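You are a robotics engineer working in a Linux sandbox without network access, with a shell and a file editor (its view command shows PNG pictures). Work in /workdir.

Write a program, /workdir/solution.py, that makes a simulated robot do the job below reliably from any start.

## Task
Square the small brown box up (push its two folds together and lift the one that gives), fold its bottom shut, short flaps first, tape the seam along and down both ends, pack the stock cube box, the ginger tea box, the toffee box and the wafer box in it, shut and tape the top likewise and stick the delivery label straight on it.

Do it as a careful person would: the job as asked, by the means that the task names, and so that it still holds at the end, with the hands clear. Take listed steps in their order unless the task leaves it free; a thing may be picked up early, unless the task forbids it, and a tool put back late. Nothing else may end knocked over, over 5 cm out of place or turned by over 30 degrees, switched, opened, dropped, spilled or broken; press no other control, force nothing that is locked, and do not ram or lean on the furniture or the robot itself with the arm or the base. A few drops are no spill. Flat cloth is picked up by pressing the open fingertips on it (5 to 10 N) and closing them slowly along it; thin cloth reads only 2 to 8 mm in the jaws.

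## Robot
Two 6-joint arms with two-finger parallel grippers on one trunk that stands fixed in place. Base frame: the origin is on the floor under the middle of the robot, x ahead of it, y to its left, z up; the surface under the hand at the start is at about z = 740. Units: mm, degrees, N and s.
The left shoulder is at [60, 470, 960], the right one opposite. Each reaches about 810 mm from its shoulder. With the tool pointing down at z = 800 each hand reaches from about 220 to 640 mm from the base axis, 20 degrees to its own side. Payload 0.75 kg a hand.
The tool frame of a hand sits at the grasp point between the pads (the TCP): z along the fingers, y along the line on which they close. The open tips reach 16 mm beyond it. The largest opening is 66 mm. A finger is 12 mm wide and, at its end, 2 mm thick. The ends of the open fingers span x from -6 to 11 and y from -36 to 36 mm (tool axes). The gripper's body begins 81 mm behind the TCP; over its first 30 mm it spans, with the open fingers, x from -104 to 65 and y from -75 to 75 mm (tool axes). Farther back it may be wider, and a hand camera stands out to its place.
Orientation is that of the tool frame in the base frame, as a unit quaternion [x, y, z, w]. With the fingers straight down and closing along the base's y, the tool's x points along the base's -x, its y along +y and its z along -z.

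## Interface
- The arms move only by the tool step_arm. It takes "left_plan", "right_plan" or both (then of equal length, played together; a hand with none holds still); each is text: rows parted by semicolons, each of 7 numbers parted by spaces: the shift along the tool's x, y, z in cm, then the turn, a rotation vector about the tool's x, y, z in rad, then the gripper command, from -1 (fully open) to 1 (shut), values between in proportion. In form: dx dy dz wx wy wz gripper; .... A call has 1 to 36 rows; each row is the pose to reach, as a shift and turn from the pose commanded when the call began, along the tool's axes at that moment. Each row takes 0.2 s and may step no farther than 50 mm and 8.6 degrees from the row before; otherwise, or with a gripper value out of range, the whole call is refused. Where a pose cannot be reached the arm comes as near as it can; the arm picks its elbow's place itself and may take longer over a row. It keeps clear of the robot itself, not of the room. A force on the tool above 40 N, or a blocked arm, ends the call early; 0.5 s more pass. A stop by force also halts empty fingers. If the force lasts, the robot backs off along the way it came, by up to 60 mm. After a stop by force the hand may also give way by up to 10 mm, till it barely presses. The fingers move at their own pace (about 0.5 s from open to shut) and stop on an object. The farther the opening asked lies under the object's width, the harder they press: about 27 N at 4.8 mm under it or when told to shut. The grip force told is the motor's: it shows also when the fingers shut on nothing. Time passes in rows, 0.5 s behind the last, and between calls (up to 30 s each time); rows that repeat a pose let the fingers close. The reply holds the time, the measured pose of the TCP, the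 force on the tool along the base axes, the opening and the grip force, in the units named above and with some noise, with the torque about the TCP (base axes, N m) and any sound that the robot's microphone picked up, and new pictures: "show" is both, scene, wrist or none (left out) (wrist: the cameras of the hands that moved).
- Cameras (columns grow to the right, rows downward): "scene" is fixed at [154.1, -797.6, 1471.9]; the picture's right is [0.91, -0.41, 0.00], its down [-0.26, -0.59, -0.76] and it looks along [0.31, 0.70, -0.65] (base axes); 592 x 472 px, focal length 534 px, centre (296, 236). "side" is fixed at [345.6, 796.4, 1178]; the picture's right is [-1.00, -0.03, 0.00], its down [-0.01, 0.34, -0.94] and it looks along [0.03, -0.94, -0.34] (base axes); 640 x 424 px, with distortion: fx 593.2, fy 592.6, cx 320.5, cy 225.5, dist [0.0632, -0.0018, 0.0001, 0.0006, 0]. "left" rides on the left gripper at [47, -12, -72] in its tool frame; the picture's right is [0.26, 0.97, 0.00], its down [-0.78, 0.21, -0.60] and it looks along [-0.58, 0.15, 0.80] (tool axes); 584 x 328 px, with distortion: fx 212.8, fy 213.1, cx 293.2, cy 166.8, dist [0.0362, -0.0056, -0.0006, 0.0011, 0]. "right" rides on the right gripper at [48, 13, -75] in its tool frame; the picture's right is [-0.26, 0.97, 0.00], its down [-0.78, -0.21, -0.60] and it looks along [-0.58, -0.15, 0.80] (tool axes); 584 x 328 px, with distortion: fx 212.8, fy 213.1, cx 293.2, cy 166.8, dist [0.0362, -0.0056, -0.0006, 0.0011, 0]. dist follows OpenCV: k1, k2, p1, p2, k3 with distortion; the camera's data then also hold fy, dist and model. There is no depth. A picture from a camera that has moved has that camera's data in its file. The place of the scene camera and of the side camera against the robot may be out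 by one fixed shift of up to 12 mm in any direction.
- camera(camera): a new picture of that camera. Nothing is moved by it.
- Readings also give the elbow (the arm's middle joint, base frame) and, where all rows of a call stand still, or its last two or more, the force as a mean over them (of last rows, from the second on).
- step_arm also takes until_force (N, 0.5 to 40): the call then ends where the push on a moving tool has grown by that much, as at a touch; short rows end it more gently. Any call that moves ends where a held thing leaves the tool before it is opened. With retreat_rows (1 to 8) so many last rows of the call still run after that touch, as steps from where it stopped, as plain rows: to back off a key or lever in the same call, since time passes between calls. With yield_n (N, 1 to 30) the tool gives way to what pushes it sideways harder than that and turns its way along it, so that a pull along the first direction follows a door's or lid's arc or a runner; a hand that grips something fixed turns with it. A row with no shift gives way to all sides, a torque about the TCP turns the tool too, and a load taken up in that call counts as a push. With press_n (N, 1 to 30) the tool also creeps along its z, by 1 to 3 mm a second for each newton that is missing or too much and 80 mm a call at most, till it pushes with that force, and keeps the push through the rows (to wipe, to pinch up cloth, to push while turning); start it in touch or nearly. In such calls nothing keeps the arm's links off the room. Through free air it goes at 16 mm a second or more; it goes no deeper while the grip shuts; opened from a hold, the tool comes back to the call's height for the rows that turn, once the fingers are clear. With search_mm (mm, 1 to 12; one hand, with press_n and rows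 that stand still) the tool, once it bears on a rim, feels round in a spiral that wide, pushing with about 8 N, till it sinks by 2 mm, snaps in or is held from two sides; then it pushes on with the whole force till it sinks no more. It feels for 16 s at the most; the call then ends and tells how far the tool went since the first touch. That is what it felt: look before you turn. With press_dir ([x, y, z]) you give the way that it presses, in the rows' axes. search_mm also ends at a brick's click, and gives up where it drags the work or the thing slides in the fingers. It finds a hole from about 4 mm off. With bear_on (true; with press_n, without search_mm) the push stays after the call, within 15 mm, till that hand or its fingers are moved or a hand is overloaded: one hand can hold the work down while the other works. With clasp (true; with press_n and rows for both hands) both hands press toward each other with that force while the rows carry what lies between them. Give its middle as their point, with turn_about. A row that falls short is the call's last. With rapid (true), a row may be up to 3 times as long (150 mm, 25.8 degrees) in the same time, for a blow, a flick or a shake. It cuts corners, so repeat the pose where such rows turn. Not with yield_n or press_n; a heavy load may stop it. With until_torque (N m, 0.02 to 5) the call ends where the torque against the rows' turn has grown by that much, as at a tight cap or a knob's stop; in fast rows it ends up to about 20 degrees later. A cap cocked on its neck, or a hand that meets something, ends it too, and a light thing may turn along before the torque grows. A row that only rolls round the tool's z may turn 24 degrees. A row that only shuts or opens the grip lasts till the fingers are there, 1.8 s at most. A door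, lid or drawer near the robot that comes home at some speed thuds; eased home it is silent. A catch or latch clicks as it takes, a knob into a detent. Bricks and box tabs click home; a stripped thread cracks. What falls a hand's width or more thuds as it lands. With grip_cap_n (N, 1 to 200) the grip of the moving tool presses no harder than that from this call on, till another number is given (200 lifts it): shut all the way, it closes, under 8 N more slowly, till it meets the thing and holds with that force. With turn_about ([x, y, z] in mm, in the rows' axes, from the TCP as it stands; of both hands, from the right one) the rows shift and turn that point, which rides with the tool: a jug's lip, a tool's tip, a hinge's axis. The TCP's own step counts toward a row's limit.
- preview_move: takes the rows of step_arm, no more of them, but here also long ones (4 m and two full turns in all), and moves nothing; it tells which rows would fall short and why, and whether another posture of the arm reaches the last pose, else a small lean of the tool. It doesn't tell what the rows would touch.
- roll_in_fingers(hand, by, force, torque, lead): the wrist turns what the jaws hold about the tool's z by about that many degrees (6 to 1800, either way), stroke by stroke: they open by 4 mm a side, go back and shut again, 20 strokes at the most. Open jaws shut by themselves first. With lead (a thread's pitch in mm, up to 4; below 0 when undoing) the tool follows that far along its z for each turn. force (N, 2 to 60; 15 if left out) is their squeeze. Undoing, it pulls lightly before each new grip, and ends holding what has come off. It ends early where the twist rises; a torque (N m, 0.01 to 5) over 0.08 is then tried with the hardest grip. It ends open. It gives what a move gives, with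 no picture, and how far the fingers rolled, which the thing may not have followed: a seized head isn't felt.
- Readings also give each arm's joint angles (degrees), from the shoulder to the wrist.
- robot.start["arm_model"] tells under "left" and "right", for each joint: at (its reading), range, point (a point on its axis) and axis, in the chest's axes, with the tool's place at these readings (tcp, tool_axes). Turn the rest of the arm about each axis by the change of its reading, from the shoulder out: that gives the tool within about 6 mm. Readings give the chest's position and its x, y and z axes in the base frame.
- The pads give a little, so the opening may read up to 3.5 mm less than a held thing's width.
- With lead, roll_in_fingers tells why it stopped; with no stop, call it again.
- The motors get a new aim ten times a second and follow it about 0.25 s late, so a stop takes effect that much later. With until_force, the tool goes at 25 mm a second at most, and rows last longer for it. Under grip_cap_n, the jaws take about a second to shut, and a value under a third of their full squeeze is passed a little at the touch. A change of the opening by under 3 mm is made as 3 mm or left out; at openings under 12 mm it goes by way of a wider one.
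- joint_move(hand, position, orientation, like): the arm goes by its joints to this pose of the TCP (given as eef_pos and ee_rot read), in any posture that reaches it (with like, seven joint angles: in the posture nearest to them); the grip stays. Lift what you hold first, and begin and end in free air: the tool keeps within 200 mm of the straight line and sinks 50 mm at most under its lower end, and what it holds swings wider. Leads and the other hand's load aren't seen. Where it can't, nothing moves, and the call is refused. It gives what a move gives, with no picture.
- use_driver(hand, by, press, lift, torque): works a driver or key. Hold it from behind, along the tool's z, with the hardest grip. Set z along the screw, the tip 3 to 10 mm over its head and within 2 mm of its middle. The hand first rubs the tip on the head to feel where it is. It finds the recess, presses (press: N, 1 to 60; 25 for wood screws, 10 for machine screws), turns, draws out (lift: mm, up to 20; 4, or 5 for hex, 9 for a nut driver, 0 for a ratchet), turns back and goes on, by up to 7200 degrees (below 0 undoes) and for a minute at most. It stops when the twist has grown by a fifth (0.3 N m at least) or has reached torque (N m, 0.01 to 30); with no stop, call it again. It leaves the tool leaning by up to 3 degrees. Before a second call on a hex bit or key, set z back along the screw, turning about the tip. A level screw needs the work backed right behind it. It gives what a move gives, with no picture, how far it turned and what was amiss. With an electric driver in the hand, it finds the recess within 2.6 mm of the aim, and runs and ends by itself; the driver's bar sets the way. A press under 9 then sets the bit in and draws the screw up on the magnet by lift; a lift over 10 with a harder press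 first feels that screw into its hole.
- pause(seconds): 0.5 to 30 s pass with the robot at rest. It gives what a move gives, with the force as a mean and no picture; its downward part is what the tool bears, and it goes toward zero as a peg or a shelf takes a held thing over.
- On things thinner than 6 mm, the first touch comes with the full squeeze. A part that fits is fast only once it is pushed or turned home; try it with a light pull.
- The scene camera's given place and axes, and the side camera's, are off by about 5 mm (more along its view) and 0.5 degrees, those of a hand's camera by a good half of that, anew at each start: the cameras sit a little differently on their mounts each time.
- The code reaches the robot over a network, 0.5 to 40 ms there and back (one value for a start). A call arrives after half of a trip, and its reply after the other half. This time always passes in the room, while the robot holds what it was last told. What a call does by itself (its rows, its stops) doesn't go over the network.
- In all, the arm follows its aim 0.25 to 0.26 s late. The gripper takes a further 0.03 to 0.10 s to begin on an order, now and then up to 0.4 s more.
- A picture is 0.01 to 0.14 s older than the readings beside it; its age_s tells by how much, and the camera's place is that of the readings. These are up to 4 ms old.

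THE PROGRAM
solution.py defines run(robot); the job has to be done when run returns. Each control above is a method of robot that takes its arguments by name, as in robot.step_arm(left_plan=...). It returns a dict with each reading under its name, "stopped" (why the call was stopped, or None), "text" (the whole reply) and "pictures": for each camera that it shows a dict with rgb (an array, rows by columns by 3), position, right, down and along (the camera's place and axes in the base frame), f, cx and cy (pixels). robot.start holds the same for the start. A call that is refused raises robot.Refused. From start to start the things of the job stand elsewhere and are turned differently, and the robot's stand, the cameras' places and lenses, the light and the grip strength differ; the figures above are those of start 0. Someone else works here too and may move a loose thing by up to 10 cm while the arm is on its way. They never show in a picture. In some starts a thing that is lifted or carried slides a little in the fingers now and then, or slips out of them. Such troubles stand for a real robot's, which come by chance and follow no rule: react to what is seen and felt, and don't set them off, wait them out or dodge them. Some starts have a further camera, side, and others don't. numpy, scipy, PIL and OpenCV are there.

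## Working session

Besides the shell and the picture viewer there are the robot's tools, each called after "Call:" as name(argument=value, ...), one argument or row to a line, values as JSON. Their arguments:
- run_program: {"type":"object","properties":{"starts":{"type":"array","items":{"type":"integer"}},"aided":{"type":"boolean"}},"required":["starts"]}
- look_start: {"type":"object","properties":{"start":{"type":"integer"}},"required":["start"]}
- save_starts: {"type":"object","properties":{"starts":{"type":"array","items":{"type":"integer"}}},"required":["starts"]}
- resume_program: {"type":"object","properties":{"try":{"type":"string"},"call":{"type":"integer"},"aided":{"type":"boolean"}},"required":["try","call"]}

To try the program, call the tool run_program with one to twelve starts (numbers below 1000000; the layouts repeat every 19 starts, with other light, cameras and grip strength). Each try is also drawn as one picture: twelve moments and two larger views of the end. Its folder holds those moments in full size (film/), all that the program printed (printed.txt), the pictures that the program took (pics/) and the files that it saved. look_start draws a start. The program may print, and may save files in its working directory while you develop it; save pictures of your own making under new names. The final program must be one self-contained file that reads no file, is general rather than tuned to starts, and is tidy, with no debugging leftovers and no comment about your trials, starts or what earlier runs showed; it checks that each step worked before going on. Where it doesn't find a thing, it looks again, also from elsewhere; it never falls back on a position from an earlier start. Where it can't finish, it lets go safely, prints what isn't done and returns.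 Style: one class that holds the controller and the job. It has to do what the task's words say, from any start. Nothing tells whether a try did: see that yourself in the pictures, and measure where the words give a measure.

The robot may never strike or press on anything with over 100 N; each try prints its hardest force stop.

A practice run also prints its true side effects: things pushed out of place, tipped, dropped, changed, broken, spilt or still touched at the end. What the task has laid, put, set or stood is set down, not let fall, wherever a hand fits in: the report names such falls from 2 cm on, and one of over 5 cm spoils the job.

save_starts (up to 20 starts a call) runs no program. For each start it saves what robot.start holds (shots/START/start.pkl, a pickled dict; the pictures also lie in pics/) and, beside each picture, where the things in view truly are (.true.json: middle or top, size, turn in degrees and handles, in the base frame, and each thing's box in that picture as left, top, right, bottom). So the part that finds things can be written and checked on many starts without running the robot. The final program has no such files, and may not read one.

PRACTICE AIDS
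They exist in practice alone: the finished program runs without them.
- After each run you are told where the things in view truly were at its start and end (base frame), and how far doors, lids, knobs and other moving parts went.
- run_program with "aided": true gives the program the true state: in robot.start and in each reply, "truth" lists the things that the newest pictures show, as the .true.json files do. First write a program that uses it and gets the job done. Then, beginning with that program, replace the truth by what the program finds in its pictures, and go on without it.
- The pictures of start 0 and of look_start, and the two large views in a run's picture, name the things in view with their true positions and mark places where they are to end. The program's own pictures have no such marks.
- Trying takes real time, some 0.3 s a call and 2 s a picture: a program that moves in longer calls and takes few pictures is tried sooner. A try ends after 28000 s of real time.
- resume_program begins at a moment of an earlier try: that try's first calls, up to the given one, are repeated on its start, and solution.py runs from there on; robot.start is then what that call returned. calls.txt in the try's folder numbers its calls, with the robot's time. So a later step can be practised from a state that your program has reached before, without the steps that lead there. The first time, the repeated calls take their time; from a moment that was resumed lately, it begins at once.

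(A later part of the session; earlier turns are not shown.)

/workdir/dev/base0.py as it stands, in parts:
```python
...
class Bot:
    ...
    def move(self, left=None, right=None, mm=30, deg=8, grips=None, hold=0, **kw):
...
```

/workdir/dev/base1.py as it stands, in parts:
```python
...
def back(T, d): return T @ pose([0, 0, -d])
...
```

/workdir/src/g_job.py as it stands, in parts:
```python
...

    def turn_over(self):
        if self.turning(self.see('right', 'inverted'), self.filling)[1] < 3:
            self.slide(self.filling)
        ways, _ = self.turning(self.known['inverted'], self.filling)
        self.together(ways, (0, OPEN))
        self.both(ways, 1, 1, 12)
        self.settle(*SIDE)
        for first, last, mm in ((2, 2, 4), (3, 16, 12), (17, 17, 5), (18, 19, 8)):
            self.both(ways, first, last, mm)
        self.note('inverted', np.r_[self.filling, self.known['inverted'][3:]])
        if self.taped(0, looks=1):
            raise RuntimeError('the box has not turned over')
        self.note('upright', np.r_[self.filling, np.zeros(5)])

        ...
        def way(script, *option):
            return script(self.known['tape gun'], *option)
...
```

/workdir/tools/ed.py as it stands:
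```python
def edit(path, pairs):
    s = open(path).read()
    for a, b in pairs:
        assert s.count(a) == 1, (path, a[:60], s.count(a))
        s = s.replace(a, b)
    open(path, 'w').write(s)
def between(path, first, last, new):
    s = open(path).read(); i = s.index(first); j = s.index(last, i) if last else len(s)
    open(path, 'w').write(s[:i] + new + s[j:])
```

```bash
cd /workdir && grep -n "def turning_over" -A22 src/b_ways.py; grep -n "TROUBLE\|MARK" runs/085_start96/log.txt | cut -c1-120 | head -12
```

```text
178:def turning_over(hand, B, E, turn, roll):
179-    """One hand's part in turning the box over from B to E: the right holds with spread fingers, the shut left is a pivot."""
180-    def at(F, angle, away):
181-        point, inward = [0, SIDE[hand] * (78.5 + away), -22], -SIDE[hand] * EY
182-        R = axes(lean(inward, 90 - 9 * cos(angle)), x=rot(EY, -turn * roll) @ UP) if hand == 'right' else \
183-            rot(EY, -turn * angle) @ axes(lean(inward, 82), x=rot(EY, turn * (angle - roll)) @ -UP)
184-        return F @ pose(R=rot(EY, turn * angle)) @ tip(point, R)
185-    high = [pose([*between(B, E, .5)[:2, 3], 942], between(B, E, .6 + k / 30)[:3, :3]) for k in range(13)]
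186-    return [at(B, 0, away) for away in (28, 8, -6.5)] + [at(F, 15 * k, -6.5) for k, F in enumerate(high)] \
187-        + [at(shifted(E, z * UP), 180, away) for z, away in ((20, -6.5), (0, -6.5), (0, 12), (45, 34))]
188-
189-
190-def spreading(hand, B, along, start):
191-    """An open hand hooks over a long flap that leans inward by start at most, and bends it outward."""
192-    inward = -SIDE[hand] * EY
193-    return [B @ tip(apply(hinge(2 - SIDE[hand], a), [0, 0, 77]) + along * EX + 14 * lean(inward, 68) + 6 * lean(inward, 158) + z * UP,
194-                    axes(lean(inward, 50), x=-UP))
195-            for a, z in ((start, 40), (start, 4), (start - 5, -6), (-20, -6), (-40, -4), (-58, -3), (-35, 5), (-20, 50))]
196-
197-
198-def raising(hand, B, along, start):
199-    """An open hand pushes a long flap that leans outward by start nearly upright: farther, it would bar the short ones."""
200-    R = axes(lean(-SIDE[hand] * EY, 70 - abs(along) / 2), x=-UP)
1:MARK 0 call 0 t=0
39:MARK 1 call 46 t=129
67:MARK 2 call 71 t=198
80:MARK 3 call 82 t=233
179:MARK 4 call 170 t=506
203:TROUBLE 190 turn it over RuntimeError('a move was stopped in row 9 (left hand): the arm was blocked (hand on somethi
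204:MARK T191 call 191 t=562
221:TROUBLE 205 turn it over RuntimeError('a move was stopped in row 7 (left hand): the arm was blocked; the commanded p
222:MARK T206 call 206 t=606
254:MARK 5 call 235 t=710
290:MARK 6 call 267 t=796
344:MARK 7 call 316 t=908
```

```bash
cd /workdir && ./lg 085_start96 170 235 'travel|  fit|^fit' | cut -c1-190; grep -h "turn_over/move" runs/08[45]*/log.txt runs/081*/log.txt | sed -E 's/ t=[0-9]+//; s/ w[0-9.]+//g; s/turn_over.move:[0-9]+ \|//; s/-0([] ])/0\1/g' | awk '{split($0,a,"L \\["); split(a[2],b," "); print}' | grep -E "L \[[0-9]+ -?[0-9]+ 8(3|4)[0-9]\] e\[[^]]*\] F\[-?[0-9]+ (1[3-9]|[23][0-9])" | cut -c1-110 | head -40
```

```text
SAW inverted [327 -113 -35 0 90 91 90 92] error [3 -3 -1]
175 slide/clasp:1686 L [336 6 846] e[-1 1 0] F[-4 3 1] R [220 -160 849] e[-1 -1 0] F[-1 -2 2]
176 clasp/settle:1687 L [336 4 845] e[0 0 -1] F[-4 3 2] R [222 -159 848] e[1 0 -1] F[-2 -2 1]
177 slide/clasp:1688 L [335 -2 844] e[6 3 -2] F[0 10 2] R [225 -153 843] e[-3 -4 -6] F[-5 -9 1]
178 slide/clasp:1689 L [308 -121 863] e[-2 1 -7] F[3 -5 -3] R [308 -348 871] e[-2 -2 -2] F[-1 0 -3] small [323 -155 866] y180 t90
179 slide/clasp:1689 L [309 -109 899] e[-1 0 -7] F[3 -5 -3] R [308 -360 906] e[-2 -2 -2] F[0 0 -3]
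SAW inverted [321 -236 -1 10 93 91 90 91] error [-2 -4 -1]
185 turn_over:1673 L [323 -132 846] e[-1 1 0] F[-4 4 2] R [318 -340 844] e[-1 -1 0] F[2 0 -3]
186 turn_over/settle:1674 L [323 -136 846] e[-1 -2 -1] F[-3 5 2] R [318 -338 844] e[-2 1 0] F[2 -1 -4]
187 turn_over:1676 L [337 -141 845] e[13 7 -1] F[-6 33 8] R [325 -333 844] e[5 -9 0] F[1 -28 -1] small [336 -157 866] y178 t90
188 turn_over:1676 L [346 -142 851] e[-11 6 -112] F[1 -1 -1] R [342 -324 915] e[-18 -1 -48] F[0 -1 1] ftf 0 small [344 -155 865] y-180 t76
> 188 stopped in row 9 (left hand): the arm was blocked (hand on something outside)
189 turn_over/anchor:1015 L [345 -142 851] e[0 0 0] F[0 -1 -2] small [344 -155 863] y-180 t76
190 turn_over/anchor:1015 R [342 -324 915] e[-1 0 0] F[0 -1 -1]
TROUBLE 190 turn it over RuntimeError('a move was stopped in row 9 (left hand): the arm was blocked (hand on something outside)
MARK T191 call 191
192 let_go:2172 L [346 -94 900] e[0 0 -2] F[3 -4 -2]
193 let_go:2172 R [341 -373 964] e[-1 0 1] F[0 0 -2] small [344 -193 866] y-180 t90
SAW inverted [334 -275 1 3 93 93 90 90] error [-10 -6 1]
200 turn_over:1673 L [334 -172 850] e[0 1 4] F[-2 5 2] R [336 -379 845] e[1 -1 0] F[2 -2 -4]
201 turn_over/settle:1674 L [336 -174 848] e[1 -1 2] F[-4 5 3] R [336 -377 845] e[0 1 0] F[2 -2 -4]
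202 turn_over:1676 L [348 -181 847] e[12 6 1] F[-7 31 7] R [343 -375 845] e[7 -11 1] F[3 -26 -3] small [355 -197 866] y179 t90
203 turn_over:1676 L [346 -162 831] e[-16 5 -133] F[-2 3 0] R [347 -348 905] e[-20 -5 -59] F[-1 0 2] small [353 -177 862] y-179 t75
> 203 stopped in row 7 (left hand): the arm was blocked
204 turn_over/anchor:1015 L [346 -162 831] e[0 0 0] F[0 0 -2]
205 turn_over/anchor:1015 R [347 -348 905] e[0 -1 0] F[1 1 -1]
TROUBLE 205 turn it over RuntimeError('a move was stopped in row 7 (left hand): the arm was blocked
MARK T206 call 206
207 let_go:2172 L [345 -114 880] e[-1 0 -2] F[3 -5 -4]
208 let_go:2172 R [348 -396 953] e[0 1 0] F[0 0 -3] small [354 -210 866] y-179 t90
SAW inverted [352 -292 1 2 93 93 90 91] error [-3 -5 0]
217 slide/clasp:1686 L [321 -188 846] e[0 0 5] F[-2 6 1] R [324 -398 843] e[0 -2 2] F[1 -2 1]
218 clasp/settle:1687 L [322 -189 841] e[1 -1 0] F[-3 5 1] R [324 -395 841] e[0 1 0] F[1 0 1]
219 slide/clasp:1688 L [325 -198 842] e[4 2 0] F[-5 24 6] R [327 -389 842] e[3 -5 0] F[4 -18 -3] small [357 -213 866] y-179 t90
220 slide/clasp:1689 L [340 -107 900] e[0 0 -2] F[3 -4 -4] R [340 -363 902] e[0 0 1] F[3 0 -3] ftf 2 small [377 -156 866] y-180 t90
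SAW inverted [375 -239 0 1 93 93 90 91] error [-2 -7 0]
227 turn_over:1673 L [377 -136 851] e[-1 0 5] F[-4 5 2] R [376 -343 845] e[0 -1 0] F[3 0 -3]
228 turn_over/settle:1674 L [376 -139 845] e[-2 -2 -1] F[-4 5 3] R [376 -341 844] e[1 0 0] F[3 -1 -3]
229 turn_over:1676 L [392 -143 846] e[15 8 0] F[-6 26 7] R [381 -337 845] e[6 -9 1] F[2 -20 -2] small [392 -159 866] y177 t90
230 turn_over:1676 L [401 -140 962] e[17 9 -1] F[5 8 -2] R [392 -333 962] e[4 -8 -1] F[5 -15 -4] ftf -1 small [387 -155 944] y-4 t91
231 turn_over:1676 L [379 -138 834] e[12 9 -3] F[-4 16 1] R [375 -330 841] e[4 -8 2] F[-3 -10 2] small [379 -154 811] y-2 t89
232 turn_over:1676 L [381 -139 815] e[14 8 -2] F[-1 16 1] R [375 -330 821] e[5 -8 2] F[-4 -14 4] small [381 -155 792] y-3 t89
233 turn_over:1676 L [367 -108 860] e[-1 -1 -2] F[3 -4 -2] R [371 -363 864] e[0 0 0] F[3 1 -2] small [377 -154 792] y-2 t90
TAPED 0 False
MARK 5 call 235
205  L [322 -142 846] e[8 5 0] F[-6 28 7] | R [321 -331 844] e[6 -7 -1] F[4 -22 -3] | | small [327 -156 866] y
351  L [332 -137 846] e[12 8 -1] F[-6 30 8] | R [323 -329 845] e[6 -8 1] F[2 -25 -3] | | small [325 -158 866] 
353  L [375 -141 832] e[8 7 -5] F[-5 15 2] | R [376 -331 840] e[6 -9 1] F[-1 -11 2] | | small [378 -162 809] y
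185  L [346 -106 844] e[11 8 -2] F[-6 28 8] | R [336 -297 842] e[4 -7 -3] F[3 -22 -5] | | small [336 -127 866]
221  L [346 -138 843] e[10 7 -3] F[-6 26 6] | R [334 -328 843] e[4 -7 -1] F[2 -22 -3] | | small [330 -155 866]
219  L [309 -121 845] e[4 5 -1] F[-7 27 9] | R [315 -310 845] e[7 -7 1] F[4 -22 -2] | | small [295 -139 866] y
203  L [333 -139 847] e[10 6 1] F[-6 29 8] | R [331 -329 845] e[5 -8 1] F[2 -24 -3] | | small [332 -161 866] y
205  L [382 -140 831] e[10 7 -6] F[-4 17 2] | R [373 -329 840] e[3 -6 0] F[-2 -12 2] | | small [373 -162 809] 
251  L [342 -96 846] e[10 7 0] F[-2 22 6] | R [310 -281 843] e[1 -4 -1] F[-6 -18 5] | | small [336 -109 866] y
198  L [328 -126 845] e[8 6 -1] F[-4 25 7] | R [320 -315 844] e[4 -7 0] F[2 -21 -4] | | small [323 -149 866] y
260  L [311 -157 846] e[8 6 0] F[-7 32 8] | R [326 -346 844] e[6 -8 -1] F[5 -27 -3] | | small [318 -178 866] y
262  L [363 -144 833] e[5 4 -5] F[-5 15 2] | R [383 -330 840] e[4 -8 0] F[-1 -11 3] | | small [364 -166 809] y
185  L [351 -113 845] e[12 9 -1] F[-3 24 5] | R [317 -302 845] e[2 -5 0] F[-2 -19 3] | | small [344 -132 866] 
187  L [374 -124 836] e[12 8 -1] F[-3 15 3] | R [350 -313 841] e[4 -6 1] F[-4 -11 3] | | small [382 -144 814] 
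312  L [318 -135 844] e[10 6 -2] F[-6 29 7] | R [313 -324 846] e[7 -7 2] F[3 -24 -2] | | small [305 -156 866] 
314  L [377 -141 834] e[9 6 -3] F[-3 14 1] | R [373 -329 841] e[3 -7 2] F[-2 -10 3] | | small [387 -163 807] y
212  L [334 -147 842] e[5 6 -4] F[-8 26 7] | R [350 -337 844] e[4 -8 0] F[4 -21 -4] | | small [342 -162 866] y
199  L [380 -122 847] e[14 6 1] F[-4 23 5] | R [369 -313 844] e[5 -9 -1] F[1 -19 0] | | small [376 -144 866] y
228  L [341 -120 846] e[12 7 0] F[-4 28 7] | R [331 -311 846] e[6 -8 2] F[2 -23 -3] | | small [331 -140 866] y
203  L [326 -139 846] e[10 6 0] F[-6 29 8] | R [323 -330 843] e[5 -9 -1] F[2 -25 -2] | | small [322 -160 866] 
186  L [381 -122 845] e[11 7 -1] F[-3 18 5] | R [357 -311 844] e[4 -7 0] F[-1 -14 0] | | small [381 -143 866] 
181  L [340 -114 846] e[15 9 0] F[-3 25 6] | R [299 -302 845] e[1 -5 0] F[-2 -21 3] | | small [336 -134 866] y
225  L [341 -142 846] e[14 7 0] F[-6 32 7] | R [329 -334 843] e[6 -9 -1] F[2 -28 -2] | | small [339 -157 866] 
196  L [340 -135 845] e[12 8 -2] F[-6 30 8] | R [331 -328 845] e[7 -9 1] F[2 -25 -3] | | small [334 -156 866] 
187  L [337 -141 845] e[13 7 -1] F[-6 33 8] | R [325 -333 844] e[5 -9 0] F[1 -28 -1] | | small [336 -157 866] 
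202  L [348 -181 847] e[12 6 1] F[-7 31 7] | R [343 -375 845] e[7 -11 1] F[3 -26 -3] | | small [355 -197 866] 
229  L [392 -143 846] e[15 8 0] F[-6 26 7] | R [381 -337 845] e[6 -9 1] F[2 -20 -2] | | small [392 -159 866] y
231  L [379 -138 834] e[12 9 -3] F[-4 16 1] | R [375 -330 841] e[4 -8 2] F[-3 -10 2] | | small [379 -154 811] 
240  L [338 -135 846] e[13 8 0] F[-5 27 6] | R [324 -326 844] e[5 -7 -1] F[2 -21 -4] | | small [332 -156 866] 
180  L [327 -140 846] e[10 5 0] F[-5 26 7] | R [315 -328 844] e[4 -6 -1] F[1 -22 -3] | | small [322 -162 866] 
185  L [333 -142 846] e[10 6 0] F[-5 26 6] | R [320 -331 844] e[3 -8 -1] F[1 -22 -2] | | small [331 -156 866] 
243  L [345 -137 844] e[11 7 -2] F[-8 31 8] | R [338 -328 843] e[6 -8 -1] F[3 -25 -2] | | small [337 -157 866]
200  L [337 -126 846] e[12 7 0] F[-3 25 6] | R [328 -316 844] e[5 -7 0] F[2 -23 -4] | | small [337 -147 866] y
282  L [324 -149 847] e[8 4 1] F[-7 30 8] | R [336 -338 844] e[6 -9 0] F[5 -26 -3] | | small [327 -170 866] y-
219  L [337 -122 842] e[10 7 -4] F[-6 29 6] | R [334 -312 845] e[7 -8 1] F[2 -23 -1] | | small [330 -142 866] 
186  L [340 -123 845] e[13 7 -1] F[-6 29 9] | R [330 -314 843] e[7 -8 -1] F[3 -25 -4] | | small [340 -144 866]
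227  L [373 -96 845] e[11 6 -1] F[-3 18 4] | R [338 -281 843] e[1 -4 -1] F[-5 -14 4] | | small [364 -109 866] 
229  L [371 -97 843] e[9 6 6] F[-6 19 8] | R [352 -283 846] e[6 -6 7] F[-4 -14 11] | | small [379 -111 821] y-
256  L [390 -153 846] e[8 6 0] F[-7 23 6] | R [388 -343 846] e[7 -9 2] F[5 -18 -4] | | small [382 -175 866] y1
258  L [377 -140 834] e[10 7 -3] F[-4 14 2] | R [375 -329 843] e[5 -7 3] F[-2 -11 2] | | small [386 -162 811] 
```

```bash
cd /workdir && cat src/c_ctrl.py
```

```text
BEST, GOOD, WORST = 27, 8, -25
PACKING_GRIPS = [(pitch / 4 - 2, pitch, 0, side) for pitch in (8, 15) for side in (1, -1)]
SHIFTING_GRIPS = [(abs(pitch) / 8 + abs(roll) / 1.5, pitch, roll, side) for pitch in (0, 12, -12, 24, -24, 36)
                  for roll in (0, 9, -9, 17, -17, 23, -23, 28, -28) for side in (1, -1)]
LEVEL_GRIPS = [grip for grip in SHIFTING_GRIPS if abs(grip[2]) < 12]


def least(merits):
    """The least of some merits; once one is hopeless, the rest are not worked out."""
    found = BEST
    for merit in merits:
        found = min(found, merit)
        if found < WORST:
            break
    return found


def crossing(a, b):
    """The corners of a joint path from a to b. Where the wrist comes straight, no other joint moves."""
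    if a[4] * b[4] >= 0:
        return [a, b]
    straight = a + (b - a) * a[4] / (a[4] - b[4])
    return [a, *[straight + np.sign(a[4]) * bend * np.eye(6)[4] for bend in (.16, .035, -.095, -.16)], b]


class Packer:
    """The two arms, what is known of the table, and the job."""

    def __init__(self, robot):
        self.robot = robot
        self.reading = robot.start
        self.random = np.random.default_rng(0)
        # Calibration: joint offsets, shift of the arm's base, pose of the camera on the hand.
        self.offset = {h: np.zeros(6) for h in SIDE}
        self.base = {h: np.zeros(3) for h in SIDE}
        self.mount = dict(MOUNT)
        self.cast = {}
        # Control: wanted joint readings, their last direction, a correction, and the pose last commanded.
        self.wanted = {h: self.joints(h) for h in SIDE}
        self.way = {h: np.zeros(6) for h in SIDE}
        self.trim = {h: np.zeros(6) for h in SIDE}
        self.load = {h: np.zeros(4) for h in SIDE}
        self.command = {h: forward(h, q - lag(h, q, 0, self.load[h])) for h, q in self.wanted.items()}
        self.opening = {h: OPEN for h in SIDE}
        self.adrift = set()
        # The room: each thing's numbers and blocks, balls round what each hand holds, and the hands that are at work.
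        self.known = {}
        self.stance = 'flat'
        self.table = None
        self.solids = {'stand': [block(pose(), [-200, -800, 700], [STAND, 800, 836])],
                       'shoulders': [block(pose(p), [-90, -90, -150], [ahead, 90, top])
                                     for p in SHOULDER.values() for ahead, top in ((80, 50), (108, -70))]}
        self.held = {h: np.zeros((0, 4)) for h in SIDE}
        self.holding = {}
        self.busy = set()
        self.heard = ''
        # The job: the places of box, gun and label, how gun and label are held, what is packed and what has fallen.
        self.bench = self.filling = self.gun_home = self.laid = self.grip = self.pinch = None
        self.seat = np.zeros(5)
        self.packed, self.dropped = {}, {}
        self.setbacks = 0

    # -------------------------------------------------------------- where the arms are

    def joints(self, hand):
        return np.radians(np.delete(self.reading[hand + '_joint angles'], 2))

    def tool(self, hand, q):
        return shifted(forward(hand, q + self.offset[hand]), self.base[hand])

    def at(self, hand):
        return self.tool(hand, self.joints(hand))

    def aim(self, hand):
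        return self.tool(hand, self.wanted[hand])

    def pressing(self, hand, direction):
        """How far a hand is held back from its aim: about 2 mm for each newton."""
        return (self.aim(hand) - self.at(hand))[:3, 3] @ direction

    def postures(self, hand, T):
        found = [q - self.offset[hand] for q in inverse(hand, shifted(T, -self.base[hand]))]
        return [q for q in found if (q > JOINT_LOW).all() and (q < JOINT_HIGH).all()]

    def balls(self, hand, path, opening=None, held=None):
        """Centres (postures x balls x 3) and radii of the balls round an arm, its hand and its load."""
        if opening is None:
            opening = self.reading[hand + '_width'] if hand in self.holding else self.opening[hand]
        points, _, R = chain(hand, np.atleast_2d(path) + self.offset[hand])
        points = points + self.base[hand]
        local = np.vstack([hand_balls(hand, opening), self.held[hand] if held is None else held])
        share = np.linspace(.15, 1, 6)[:, None]
        fore = points[:, 4:5] + share * (points[:, 2:3] - points[:, 4:5])
        centres = points[:, 5:6] + local[:, :3] @ R.transpose(0, 2, 1)
        return np.concatenate([centres, fore], 1), np.r_[local[:, 3], [36] * 6]

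    def obstacles(self, ignore=()):
        return [solid for name in self.solids if name not in ignore for solid in self.solids[name]]

    def arm_gap(self, hand, path):
        """For each posture, the distance to the other arm."""
        (centres, radii), (theirs, sizes) = self.balls(hand, path), self.balls(OTHER[hand], self.wanted[OTHER[hand]])
        square = (centres ** 2).sum(-1)[..., None] + (theirs[0] ** 2).sum(-1) - 2 * centres @ theirs[0].T
        return ((np.sqrt(np.maximum(square, 0)) - sizes).min(-1) - radii).min(1)

    def clearance(self, hand, path, ignore=(), opening=None, held=None):
        """For each posture, the least distance to the table, the things on it and the other arm."""
        centres, radii = self.balls(hand, path, opening, held)
        room = np.full(centres.shape[:2], 999.0) if 'table' in ignore else centres[..., 2] - TABLE
        for solid in self.obstacles(ignore):
            room = np.minimum(room, block_distance(centres, solid))
        room = (room - radii).min(1)
        return room if 'arm' in ignore else np.minimum(room, self.arm_gap(hand, path) - 15)

    # -------------------------------------------------------------- planning

    def follow(self, hand, q, poses, counts):
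        """The joint path from q along straight lines through poses, or None if the arm cannot follow."""
        path, start = [q], self.tool(hand, q)
        for T, count in zip(poses, counts):
            done, step = 0.0, 1 / count
            while done < 1 - 1e-9:
                found = self.postures(hand, between(start, T, min(1, done + step)))
                found = [f for f in found if np.abs(f - path[-1]).max() < .25]
                if found:
                    path.append(found[0])
                    done, step = done + step, min(2 * step, 1 / count)
                elif step * count > .2:
                    step /= 2
                else:
                    return None
            start = T

    @staticmethod
    def counts(start, poses, mm, deg):
        steps = [apart(A, B) for A, B in zip([start] + poses, poses)]
        return [max(1, math.ceil(max(far / mm, turn / deg))) for far, turn in steps]

    def ways(self, hand, poses):
        """The joint paths, one for each posture of the wrist that can do it, through these poses."""
        counts = self.counts(poses[0], poses[1:], 30, 7)
        paths = [self.follow(hand, q, poses[1:], counts) for q in self.postures(hand, poses[0])]
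        return [p for p in paths if p is not None]

    @staticmethod
    def ease(path):
        """Degrees to spare along a path: to the joint ends, a stretched elbow and a straight wrist."""
        return math.degrees(min((path - JOINT_LOW).min(), (JOINT_HIGH - path).min(), path[:, 2].min() - .4,
                                np.abs(path[:, 4]).min() + .05))

    def rate(self, hand, poses, ignore=(), opening=None, held=None, load=None):
        """The merit (BEST at most) of the best joint path through poses, and that path."""
        best = (-999, None)
        for path in self.ways(hand, poses):
            spare = STRENGTH - burden(hand, path, self.load[hand] if load is None else load)[:, 1].max()
            ease, room = min(self.ease(path), 10 * spare), self.clearance(hand, path, (*ignore, 'arm'), opening, held).min()
            merit = min(ease, 15) + min(room, 12) + 4 * min(ease - 4, 0) + 4 * min(room - 1, 0)
            merit -= .3 * np.abs(path[0] - self.wanted[hand]).sum()
            best = max(best, (merit, path), key=lambda r: r[0])
        return best

    @staticmethod
    def best(options, merit):
        """Of options (cost, ...), the one whose merit less its cost is greatest, without its cost; and its merit."""
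        score, found = -9999, (None, -999)
        for cost, *option in sorted(options, key=lambda o: o[0]):
            if score >= BEST - 2 - cost:
                break
            value = merit(*option)
            if value - cost > score:
                score, found = value - cost, (option, value)
        return found

    def choose(self, hand, script, options, ignore=(), opening=None):
        """The poses that a script gives for the best of its options, and their merit."""
        option, merit = self.best(options, lambda *o: self.rate(hand, script(*o), ignore, opening)[0])
        return script(*option), merit

    def route(self, hand, start, goal):
        """Corners of a joint path between two postures that keeps clear of everything and spares load and shoulder.

        What the hand holds stays over the table.
        """
        ends, scale = np.array([start, goal]), np.array([500, 500, 400, 200, 250, 120])
        at_ends, margin = self.clearance(hand, ends), 22

        def length(a, b):
            return np.linalg.norm((a - b) * scale, axis=-1)

        def lever(path):
            return np.abs(np.cross(self.load[hand][:3], chain(hand, path)[2][:, 2])[:, 1]).max()

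        def strain(path):
            return burden(hand, path, self.load[hand])[:, 1].max()

        def overhang(path):
            x, y, _ = chain(hand, path)[0][:, 5].T
            return max(self.table[0] + 45 - x.min(), y.max() + 45 - self.table[1], 0) if hand in self.holding else 0

        def free(a, b):
            path = np.vstack([np.linspace(c, d, int(length(c, d) / 12) + 2) for c, d in itertools.pairwise(crossing(a, b))])
            if lever(path) > max(lever(ends) + 1, 16) or strain(path) > max(strain(ends) + .05, STRENGTH - 1) \
                    or overhang(path) > overhang(ends) + 3 + 30 * (22 - margin):
                return False
            needed = np.minimum((at_ends - 2 + margin / 150 * length(path[:, None], ends)).min(1), margin)
            return (self.clearance(hand, path) >= needed).all()

        if free(start, goal):
            return [start, goal]
        trees = [[[start]], [[goal]]]
        for attempt in range(1600):
            mine, theirs, margin = trees[attempt % 2], trees[1 - attempt % 2], min(22, 28 - attempt / 70)
            branch = mine[self.random.integers(len(mine))]
            new = branch[-1] + self.random.uniform(0, .4) * (theirs[0][0] - branch[-1])
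            new = new + (self.random.normal(size=6) - [0, 1, .5, 0, 0, 0]) * self.random.uniform(20, 110) / scale
            new = np.clip(new, np.maximum(JOINT_LOW, [-1, -.9, .5, -9, -9, -9]), np.minimum(JOINT_HIGH, [1.8, 9, 2.7, 9, 9, 9]))
            if abs(new[4]) < .2 or not free(branch[-1], new):
                continue
            mine.append(branch + [new])
            nearest = min(theirs, key=lambda b: length(b[-1], new) * self.random.uniform(.6, 1))
            if free(new, nearest[-1]):
                corners = (mine[-1] + nearest[::-1])[::1 - 2 * (attempt % 2)]
                short = [0]
                while short[-1] < len(corners) - 1:
                    short.append(next(k for k in range(len(corners) - 1, short[-1], -1)
                                      if k == short[-1] + 1 or free(corners[short[-1]], corners[k])))
                return [corners[k] for k in short]
        raise RuntimeError('the %s arm has no free way' % hand)

    # -------------------------------------------------------------- moving

    def call(self, control, **arguments):
        reply = getattr(self.robot, control)(**arguments)
        if 'clock' in reply:
            self.reading = reply
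        self.heard += ''.join(line for line in reply['text'].split('\n') if line.startswith('heard'))
        return reply

    def play(self, paths, **options):
        """Plays joint paths of equal length, aiming past sag and friction, and tells whether the arms kept to them.

        After a mere jolt it goes on.
        """
        first = stops = 0
        while first < len(next(iter(paths.values()))):
            plans = {hand + '_plan': self.rows(hand, path[first:first + 36]) for hand, path in paths.items()}
            reply = self.call('step_arm', **plans, **options)
            if not reply['stopped'] and 'out of reach' not in reply['text']:
                first, paths = first + 36, {hand: self.as_gone(hand, path) for hand, path in paths.items()}
                continue
            jolt = re.search(r'row (\d+).*(held thing left|passed its limit)', reply['text'])
            first, stops = first + (int(jolt[1]) - 1 if jolt else 0), stops + 1
            harmless = jolt and stops < 3 and all(not self.lost(hand) and apart(self.at(hand), self.tool(hand, path[first]))[0] < 30
                                                  for hand, path in paths.items())
            for hand in paths:
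                q = self.wanted[hand] = self.joints(hand)
                self.command[hand] = forward(hand, q - .5 * lag(hand, q, 0, self.load[hand]))
                self.way[hand], self.trim[hand] = np.zeros(6), np.zeros(6)
            for hand in SIDE:
                self.anchor(hand)
            if not reply['stopped']:
                return False
            if not harmless:
                raise RuntimeError('a move was %s' % reply['stopped'])
        return True

    def as_gone(self, hand, path):
        """A nearly straight wrist may bend the other way instead of rolling round. Then the path goes on that way."""
        rolled = (self.joints(hand) - self.wanted[hand]) * [0, 0, 0, 1, 0, 1]
        if abs(rolled[3]) > np.pi / 2:
            *path, self.wanted[hand] = np.array([*path, self.wanted[hand]]) * [1, 1, 1, 1, -1, 1] + np.pi * np.sign(rolled)
        return path

    def anchor(self, hand):
        """Rows build on the last command, which a stop leaves in doubt: this sets it outright, where the robot allows it."""
        aim = self.wanted[hand] + self.trim[hand] - lag(hand, self.wanted[hand], self.way[hand], self.load[hand])
        T = forward(hand, aim)
        try:
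            self.call('joint_move', hand=hand, position=T[:3, 3].tolist(), like=np.insert(np.degrees(aim), 2, 0).tolist(),
                      orientation=Rotation.from_matrix(T[:3, :3]).as_quat().tolist())
            self.command[hand] = T
            self.adrift.discard(hand)
        except self.robot.Refused:
            self.adrift.add(hand)

    def rows(self, hand, path):
        origin, rows = inv(self.command[hand]), []
        for q in path:
            self.way[hand] = np.clip(self.way[hand] + np.degrees(q - self.wanted[hand]) / .1, -1, 1)
            self.wanted[hand] = q
            self.trim[hand] = self.trim[hand] * (self.trim[hand] * self.way[hand] > 0)
            aim = forward(hand, q + self.trim[hand] - lag(hand, q, self.way[hand], self.load[hand]))
            far, turn = apart(self.command[hand], aim)
            self.command[hand] = between(self.command[hand], aim, 1 / max(far / 49, turn / 8.4, 1))
            step = origin @ self.command[hand]
            row = [*step[:3, 3] / 10, *rotvec(step[:3, :3]), 1 if hand in self.holding else 1 - 2 * self.opening[hand] / OPEN]
            rows.append(' '.join('%.6f' % v for v in row))
        return ';'.join(rows)

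    def move(self, targets, mm=24, deg=5, **options):
        """Moves hands along straight lines, each to a pose or through a list of poses, mm and deg a row."""
        targets = {h: [T] if isinstance(T, np.ndarray) else list(T) for h, T in targets.items()}
        counts = np.max([self.counts(self.aim(h), T, mm, deg) for h, T in targets.items()], 0)
        paths = {h: [self.wanted[h]] for h in targets}
        for leg, count in enumerate(counts):
            for count in (count, 2 * count, 4 * count):
                legs = {h: self.follow(h, paths[h][-1], [T[leg]], [count]) for h, T in targets.items()}
                if any(p is None for p in legs.values()):
                    raise RuntimeError('a move is out of reach')
                if len({len(p) for p in legs.values()}) == 1:
                    break
            for hand, path in legs.items():
                paths[hand] += list(path[1:]) + [path[-1]] * (max(map(len, legs.values())) - len(path))
        if not self.play({h: p[1:] for h, p in paths.items()}, **options):
            raise RuntimeError('an arm could not follow')

    def travel(self, hand, goal, tries=3):
        """Takes an arm round whatever is in its way to a posture, more slowly if it carries something.

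        With a load that would tip, the wrist changes sides where the forearm is level.
        """
        self.trim[hand], ends, path = np.zeros(6), [self.wanted[hand], goal], []
        if self.load[hand][:3].any() and ends[0][4] * goal[4] < 0:
            ends[1:1] = [np.r_[.3, -.35, 2.15, np.sign(q[3:5]) * [1.57, .2], .5 - 1.57 * np.sign(q[3])] for q in ends]
        stops = [q for a, b in zip(ends[::2], ends[1::2]) for q in self.route(hand, a, b)]
        for a, b in [leg for pair in itertools.pairwise(stops) for leg in itertools.pairwise(crossing(*pair))]:
            poses = [forward(hand, q) for q in np.linspace(a, b, 13)]
            far, turn = 12 * np.max([apart(*pair) for pair in itertools.pairwise(poses)], 0)
            count = math.ceil(max(far / 36, turn / 6.8, np.abs(a - b).max() / .2, .5) / (.65 if hand in self.holding else 1))
            shares = (.3, *range(1, count), count - .3) if np.delete(a - b, 4).any() else ()
            path += [a + (b - a) * k / count for k in (*shares, count)]
        if not self.play({hand: path + [goal]}) or not np.allclose(self.wanted[hand], goal):
            if tries == 1:
                raise RuntimeError('the %s arm could not follow' % hand)
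            self.travel(hand, goal, tries - 1)
        elif hand in self.adrift:
            self.anchor(hand)

    def go_to_any(self, hand, postures, plain=0):
        """Travels to the nearest of some postures; plain is how much it counts that the forearm is not rolled."""
        self.travel(hand, min(postures, key=lambda q: np.abs(q - self.wanted[hand]).sum() + plain * abs(q[3])))

    def park(self, hand):
        rest = pose([300, 450 * SIDE[hand], 1090], rot(EY, -25) @ DOWN)
        self.go_to_any(hand, [q for roll in range(0, 360, 45) for q in self.postures(hand, rest @ pose(R=rot(UP, roll)))])

    def reach(self, hand, poses, ignore=()):
        """Travels to the first of some poses, in the posture from which the rest are best followed."""
        merit, path = self.rate(hand, poses, ignore)
        if merit < WORST:
            raise RuntimeError('the %s hand cannot get at its work' % hand)
        if OTHER[hand] not in self.busy and self.arm_gap(hand, path).min() < 50:
            self.park(OTHER[hand])
        self.travel(hand, path[0])

    def settle(self, *hands):
        """Makes up for what friction still holds the joints back."""
        for hand in hands:
            error = self.wanted[hand] - self.joints(hand)
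            self.trim[hand] = self.trim[hand] + np.where(error * self.way[hand] > 0, error, 0)
        self.play({h: [self.wanted[h]] for h in hands})

    def bear(self, hand, force):
        """Lowers a hand until it bears down with this force, and gives how far. Near its shoulder the arm is stiffer."""
        step = max(1.2, (np.linalg.norm((self.aim(hand)[:3, 3] - SHOULDER[hand])[:2]) / 300) ** 2)
        for count in range(1, 16):
            self.move({hand: shifted(self.aim(hand), -step * UP)})
            if self.reading[hand + '_contact_force'][2] > force:
                return count * step
        raise RuntimeError('the %s hand finds nothing to bear on' % hand)

    def jaws(self, hand, opening, rows=2, **options):
        self.opening[hand] = opening
        self.play({hand: [self.wanted[hand]] * rows}, **options)
        return self.reading[hand + '_width']
```

```bash
cd /workdir && python3 - <<'E'
import sys; sys.path.insert(0,'tools')
from ed import *
edit('src/g_job.py',[("""        for first, last, mm in ((2, 2, 4), (3, 16, 12), (17, 17, 5), (18, 19, 8)):
""","""        for slack in (3, 1.5, 0):
            self.move({hand: back(way[2], slack) for hand, way in ways.items()}, mm=4)
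            if np.linalg.norm(self.reading['left_contact_force']) > 20:
                break
        ways = {hand: [*way[:3], back(way[3], slack), *way[4:]] for hand, way in ways.items()}
        for first, last, mm in ((3, 16, 12), (17, 17, 5), (18, 19, 8)):
"""),("""    def turn_over(self):
""",'''    def turn_over(self):
        """Turns the box over between both hands. Squeezing any harder, the left arm could not lift it."""
''')])
E
cat src/f_carry.py; ./lg 085_start111 40 82 'travel|  fit|^fit' | cut -c1-190
```

```text
    # -------------------------------------------------------------- carrying things

    def take(self, hand, name, script, options, width, opening, force):
        """Closes a hand on a thing, the best way that a script gives, and gives the option for that way.

        A way goes down to the grip in three poses; the fourth is where the thing would be put back.
        """
        def plan():
            option, _ = self.best(options, lambda *o: self.rate(hand, script(*o), (name, 'table'), opening)[0])
            self.reach(hand, script(*option), (name, 'table'))
            return option, script(*option)
        for _ in range(5):
            self.opening[hand], before = opening, self.known[name]
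            plan()
            if np.linalg.norm(self.see(hand, name, here=True)[:2] - before[:2]) > 15:
                continue
            self.opening[hand] = opening
            option, way = plan()
            self.move({hand: way[1]}, mm=16)
            self.settle(hand)
            if self.unmoved(hand, name):
                self.move({hand: way[2]}, mm=8)
                if -5 < self.jaws(hand, 0, rows=6, grip_cap_n=force) - width < 9:
                    self.holding[hand] = (name, way, opening, width)
                    del self.solids[name]
                    return option
                self.jaws(hand, opening, grip_cap_n=200)
            self.move({hand: way[1::-1]}, mm=16)
        raise RuntimeError('the fingers missed the %s' % name)

    def put(self, hand, way, opening, into=None):
        """Sets what a hand holds down at the end of a way, and goes back along it."""
        self.reach(hand, way, ('table',))
        if into and not self.unmoved(hand, into):
            raise RuntimeError('the box has been moved')
        self.move({hand: way[1:-1]}, mm=14)
        self.settle(hand)
        self.move({hand: way[-1]}, mm=6)
        self.unload(hand)
        self.jaws(hand, opening, rows=3)
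        self.move({hand: way[1::-1] if into else descent(way[-1])[0]}, mm=14, grip_cap_n=200)

    def lost(self, hand):
        return hand in self.holding and self.reading[hand + '_width'] < self.holding[hand][3] - 7

    def unload(self, hand):
        self.load[hand], self.held[hand] = np.zeros(4), np.zeros((0, 4))
        return self.holding.pop(hand)[0]

    def put_back(self, hand):
        name, way, opening, _ = self.holding[hand]
        self.put(hand, way[:2:-1], opening)
        self.note(name, self.known[name])

    def draw(self, hand, name, script, options, *grasp):
        """Draws a thing over the table, to a place that comes first in each of a script's options."""
        place, *_ = self.take(hand, name, script, options, *grasp)
        _, way, *grasp = self.holding[hand]
        self.known[name], self.holding[hand] = place, (name, way[:3] + way[-1:], *grasp)
        self.move({hand: way[3:]}, mm=7, deg=3)
        self.put_back(hand)
        self.see(hand, name, here=True)

    def drag(self, name, point, pull, turns, force):
        """Draws a thing over the table by bearing on it with the shut right hand."""
        way, _ = self.choose('right', partial(dragging, point, pull), [(0, turn) for turn in turns], (name, 'table'), 0)
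        self.opening['right'] = 0
        self.reach('right', way, (name, 'table'))
        self.move({'right': way[1]}, mm=12)
        self.move({'right': [shifted(way[2], -(force and self.bear('right', force)) * UP), way[3]]}, mm=6)

    def grip_for(self, hand, name, solid, grips):
        """The best of some grips on one of the goods, and its merit."""
        return self.best(grips, lambda *grip: self.rate(hand, goods_picking(solid, *grip), (name, 'table'), OPEN)[0])

    def lift_goods(self, hand, name, grips):
        """Picks up one of the goods, and gives the tool's pose in its frame."""
        def script(*grip):
            return goods_picking(self.solids[name][0], *grip)
        half = self.solids[name][0][1]
        pitch, _, side = self.take(hand, name, script, grips, 2 * half[1] - 1, OPEN, 6)
        grip = shifted(goods_grip(half, pitch, 0, side), (self.at(hand) - self.aim(hand))[2, 3] * UP)
        self.load[hand] = GOODS_LOAD
        self.held[hand] = np.array([[*apply(inv(grip), [x, 0, 0]), half[2]] for x in (-24, 0, 24)])
        self.move({hand: self.holding[hand][1][4:]}, mm=14)
        return grip

    def handy(self, name, x):
        """The merit of the right hand's grip for packing one of the goods that lies at x."""
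        return self.grip_for('right', name, goods_solids(name, x)[0], PACKING_GRIPS)[1]

    def free_spots(self, name):
        spots = [np.r_[x, y, turn, self.known[name][3]] for y in np.arange(-40, self.table[1] - 50, 40)
                 for x in np.arange(max(self.table[0] + 38, 265), 510, 45) for turn in range(-165, 180, 45)]
        return [x for x in spots if gap(goods_solids(name, x)[0], self.obstacles((name,))) > 25]

    def draw_goods(self, name, free=lambda x: True):
        """If one of the goods can only be gripped askew, too weakly to lift it, this draws it nearer, best to a free spot."""
        def script(x, *grip):
            return goods_picking(self.solids[name][0], *grip)[:3] + goods_picking(goods_solids(name, x)[0], *grip)[2:3]

        def liftable(x):
            return max(self.grip_for(hand, name, goods_solids(name, x)[0], LEVEL_GRIPS)[1] for hand in SIDE)

        def merits(x):
            for share in (1, .5):
                yield 3 * gap(goods_solids(name, start + share * (x - start))[0], self.obstacles((name,))) - 45 * share
            yield self.rate(hand, script(x, *grips[hand][0]), (name, 'table'), OPEN)[0] + 15
            yield liftable(x) - 12 * (not free(x))
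        start, (solid,) = self.known[name], self.solids[name]
        if liftable(start) < 0:
            grips = {hand: self.grip_for(hand, name, solid, SHIFTING_GRIPS) for hand in SIDE}
            hand = max(SIDE, key=lambda h: grips[h][1])
            places = [start + [*shift, 0] for shift in itertools.product(range(-120, 41, 40), range(-40, 81, 40), range(-75, 76, 25))]
            (place,), _ = self.best([(math.dist(x[:2], (430, 60)) / 20 + abs(x[2] - start[2]) / 15, x) for x in places],
                                    lambda x: least(merits(x)))
            self.draw(hand, name, script, [(cost, place, *grip) for cost, *grip in SHIFTING_GRIPS], 2 * solid[1][1], OPEN, 6)

    def shift_goods(self, name, spots):
        """Sets one of the goods on one of some spots, best where the right hand can take it, and tells whether it could."""
        def spot_for(hand, grip):
            def merit(x):
                way = descent(goods_solids(name, x)[0][0] @ grip)
                found = self.rate(hand, way, (name, 'table'), OPEN, load=GOODS_LOAD)[0]
                return found if found < WORST else found + np.clip(self.handy(name, x) - 20, -12, 0)
            return self.best([(abs(x[1]) / 100 + max(self.table[0] + 75 - x[0], 0) / 8, x) for x in spots], merit)
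        self.draw_goods(name)
        solid, = self.solids[name]
        grips = {hand: self.grip_for(hand, name, solid, SHIFTING_GRIPS) for hand in SIDE}
        merits = {hand: merit - abs(roll) / 1.5 + 4 * SIDE[hand] for hand, ((pitch, roll, side), merit) in grips.items()
                  if merit > WORST and spot_for(hand, goods_grip(solid[1], pitch, 0, side))[1] > -12}
        if not merits:
            return False
        hand = max(merits, key=merits.get)
        grip = self.lift_goods(hand, name, SHIFTING_GRIPS)
        (spot,), _ = spot_for(hand, grip)
        self.put(hand, descent(goods_solids(name, spot)[0][0] @ grip), OPEN)
        self.note(name, spot)
        return True

    def choose_both(self, script, options, openings, ignore=()):
        """The ways that a script gives the two hands for the best of its options, and their merit."""
        option, merit = self.best(options, lambda *o: least(self.rate(hand, script(hand, *o), ('box', *ignore), opening)[0]
                                                            for hand, opening in zip(SIDE, openings)))
        return {hand: script(hand, *option) for hand in SIDE}, merit

    def together(self, ways, openings, ignore=('box',)):
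        """Takes both hands to the beginnings of their ways."""
        for hand, opening in zip(SIDE, openings):
            self.opening[hand] = opening
            self.reach(hand, ways[hand], ignore)
            self.busy.add(hand)
        self.busy.clear()

    def both(self, ways, first, last, mm):
        self.move({hand: ways[hand][first:last + 1] for hand in SIDE}, mm=mm, deg=6)
MARK 1 call 45
SAW flat [389 -254 -81] error [-7 -8 0]
SAW wafer box [436 4 -7 0] error [-5 -4 -1]
52 square/lay_out/make_room/<genexpr>/shift_goods/lift_goods/take:1365 L [400 8 811] e[-1 0 -1] F[-3 5 1]
53 square/lay_out/make_room/<genexpr>/shift_goods/lift_goods/take/settle:1366 L [403 7 811] e[1 -2 -1] F[-2 2 0]
55 square/lay_out/make_room/<genexpr>/shift_goods/lift_goods/take:1368 L [418 5 772] e[0 -1 -1] F[-3 5 2]
56 square/lay_out/make_room/<genexpr>/shift_goods/lift_goods/take/jaws:1369 L [420 4 773] e[1 -2 -1] F[0 -1 3] w52.8 g5 wafer [441 6 759] y174 t0
57 square/lay_out/make_room/<genexpr>/shift_goods/lift_goods:1431 L [386 9 870] e[0 -1 -6] F[3 -6 -1] w52.8 wafer [406 12 856] y174 t1
59 square/lay_out/make_room/<genexpr>/shift_goods/put:1382 L [373 186 813] e[-1 2 -2] F[1 0 2] w52.8 wafer [385 204 799] y-119 t1
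60 square/lay_out/make_room/<genexpr>/shift_goods/put/settle:1383 L [373 187 813] e[-1 2 -2] F[1 0 0] w52.8
61 square/lay_out/make_room/<genexpr>/shift_goods/put:1384 L [375 186 773] e[1 1 0] F[0 0 4] w52.8 wafer [387 203 759] y-119 t0
62 square/lay_out/make_room/<genexpr>/shift_goods/put/jaws:1386 L [375 187 771] e[1 2 -2] F[-1 1 2] w65.8 g0
63 square/lay_out/make_room/<genexpr>/shift_goods/put:1387 L [374 186 878] e[0 1 -5] F[1 0 -2] w65.8
SAW stock cube box [566 -52 146 0] error [-7 -4 0]
67 draw/take:1365 R [535 -56 805] e[-1 -2 -1] F[-4 -4 2] stock [566 -119 755] y-38 t0
68 take/settle:1366 R [540 -53 807] e[4 1 1] F[-2 -1 1]
70 draw/take:1374 R [521 -63 865] e[0 -1 -6] F[6 4 -2]
SAW stock cube box [560 -123 -38 0] error [-6 -4 0]
TROUBLE 72 square the box RuntimeError('the right hand cannot get at its work') ['square:1626', 'lay_out:1620', 'make_room:1609', 'draw_goods:1463', 'draw:1403', 'take:1360', 'plan:1356', 'r
MARK T73 call 73
SAW flat [390 -249 -81] error [-7 -3 0]
TROUBLE 77 square the box RuntimeError('there is no free spot for the stock cube box') ['square:1626', 'lay_out:1620', 'make_room:1612']
MARK T78 call 78
SAW flat [389 -250 -81] error [-8 -4 0]
TROUBLE 82 square the box RuntimeError('there is no free spot for the stock cube box') ['square:1626', 'lay_out:1620', 'make_room:1612']
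MARK T83 call 83
```

```bash
cd /workdir && grep -n "def dragging" -A8 src/b_ways.py; grep -n "def tip" -A5 src/*.py;  grep -n "def goods_grip" -A14 src/b_ways.py; grep -n "def lean" -A4 src/a_geom.py; grep -n "def axes" -A8 src/a_geom.py; cat tools/st.py
```

```text
50:def dragging(point, pull, turn):
51-    """The shut right hand comes down on a point, goes along and rises."""
52-    return [tip(point + share * pull + z * UP, rot(UP, turn) @ axes(lean(EX, 6), x=EY))
53-            for share, z in ((0, 41), (0, 0), (1, 0), (1, 41))]
54-
55-
56-def dragged(x, along, pull):
57-    """Where that leaves the carton, which trails behind the finger, less so from its left end."""
58-    turned = x[2] + math.degrees(pull @ lying(x)[:3, 1] * max(along, along / 2) / (along ** 2 + 110 ** 2))
src/a_geom.py:99:def tip(point, R, y=0):
src/a_geom.py-100-    """The tool pose that has the end of its fingers, or of the one that stands at y, at this point."""
src/a_geom.py-101-    return pose(point, R) @ pose([-2.5, -y, -16])
src/a_geom.py-102-
src/a_geom.py-103-
src/a_geom.py-104-def lying(x, z=TABLE):
8:def goods_grip(half, pitch, roll, side):
9-    """A grip across one of the goods, in its frame. If it is rolled, the lower fingertip nudges it first."""
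10-    R = rot(EX, roll) @ axes(lean(side * EX, pitch), x=side * EX)
11-    return tip([-side * np.clip(pitch, -9, 9), 8 * sin(roll), max(half[2] - 18, 33 * abs(sin(roll)) + 2 - half[2])], R)
12-
13-
14-def goods_picking(solid, *grip):
15-    T = solid[0] @ goods_grip(solid[1], *grip)
16-    above = shifted(back(T, 80), 30 * UP)
17-    return [above, back(T, 42), T, T, shifted(T, 25 * UP), above]
18-
19-
20-def gun_grip(slant):
21-    return tip([slant / 2 - 42.5, -18, -18], axes(lean(EX, slant), y=-EY))
22-
94:def lean(toward, deg):
95-    """Straight down, then leant so as to point toward a level direction."""
96-    return unit(toward) * sin(deg) - UP * cos(deg)
97-
98-
64:def axes(z, x=None, y=None):
65-    """The rotation with this z axis whose x (or y) axis lies nearest to the one given."""
66-    z = unit(z)
67-    y = unit(np.cross(z, np.cross(y, z) if x is None else x))
68-    return np.column_stack([np.cross(y, z), y, z])
69-
70-
71-def shifted(T, d):
72-    return pose(T[:3, 3] + d, T[:3, :3])
# exec this; state('078_start25','T491') gives a Dry in that state; why(b,hand,poses,ignore,...) tells what limits the merit
exec(open('/workdir/tools/dry4.py').read().split("def one(")[0])
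def state(run,k):
    b=Dry(int(run.split('start')[1])%19); b.__dict__.update(pickle.load(open('/workdir/runs/%s/m%s.pkl'%(run,k),'rb'))); pad(b); return b
def why(b,hand,poses,ignore=(),opening=None,held=None,load=None):
    out=[]
    for p in b.ways(hand,poses):
        sp=STRENGTH-burden(hand,p,b.load[hand] if load is None else load)[:,1].max()
        lo,hi=np.degrees(p-JOINT_LOW).min(0),np.degrees(JOINT_HIGH-p).min(0)
        names=[n for n in list(b.solids)+['table'] if n not in ignore]
        cl={n:b.clearance(hand,p,[m for m in list(b.solids)+['table','arm'] if m!=n],opening,held) for n in names};n=min(cl,key=lambda n:cl[n].min())
        out.append('q4%+d lo q%d %.0f hi q%d %.0f elbow %.0f wrist %.0f spare %.1f room %s %.1f at %d/%d'%(np.sign(p[0,4]),lo.argmin(),lo.min(),hi.argmin(),hi.min(),np.degrees(p[:,2].min()-.4),np.degrees(np.abs(p[:,4]).min()+.05),sp,n,cl[n].min(),cl[n].argmin(),len(p)))
    return '%.0f: '%b.rate(hand,poses,ignore,opening,held,load)[0]+' || '.join(out)
```

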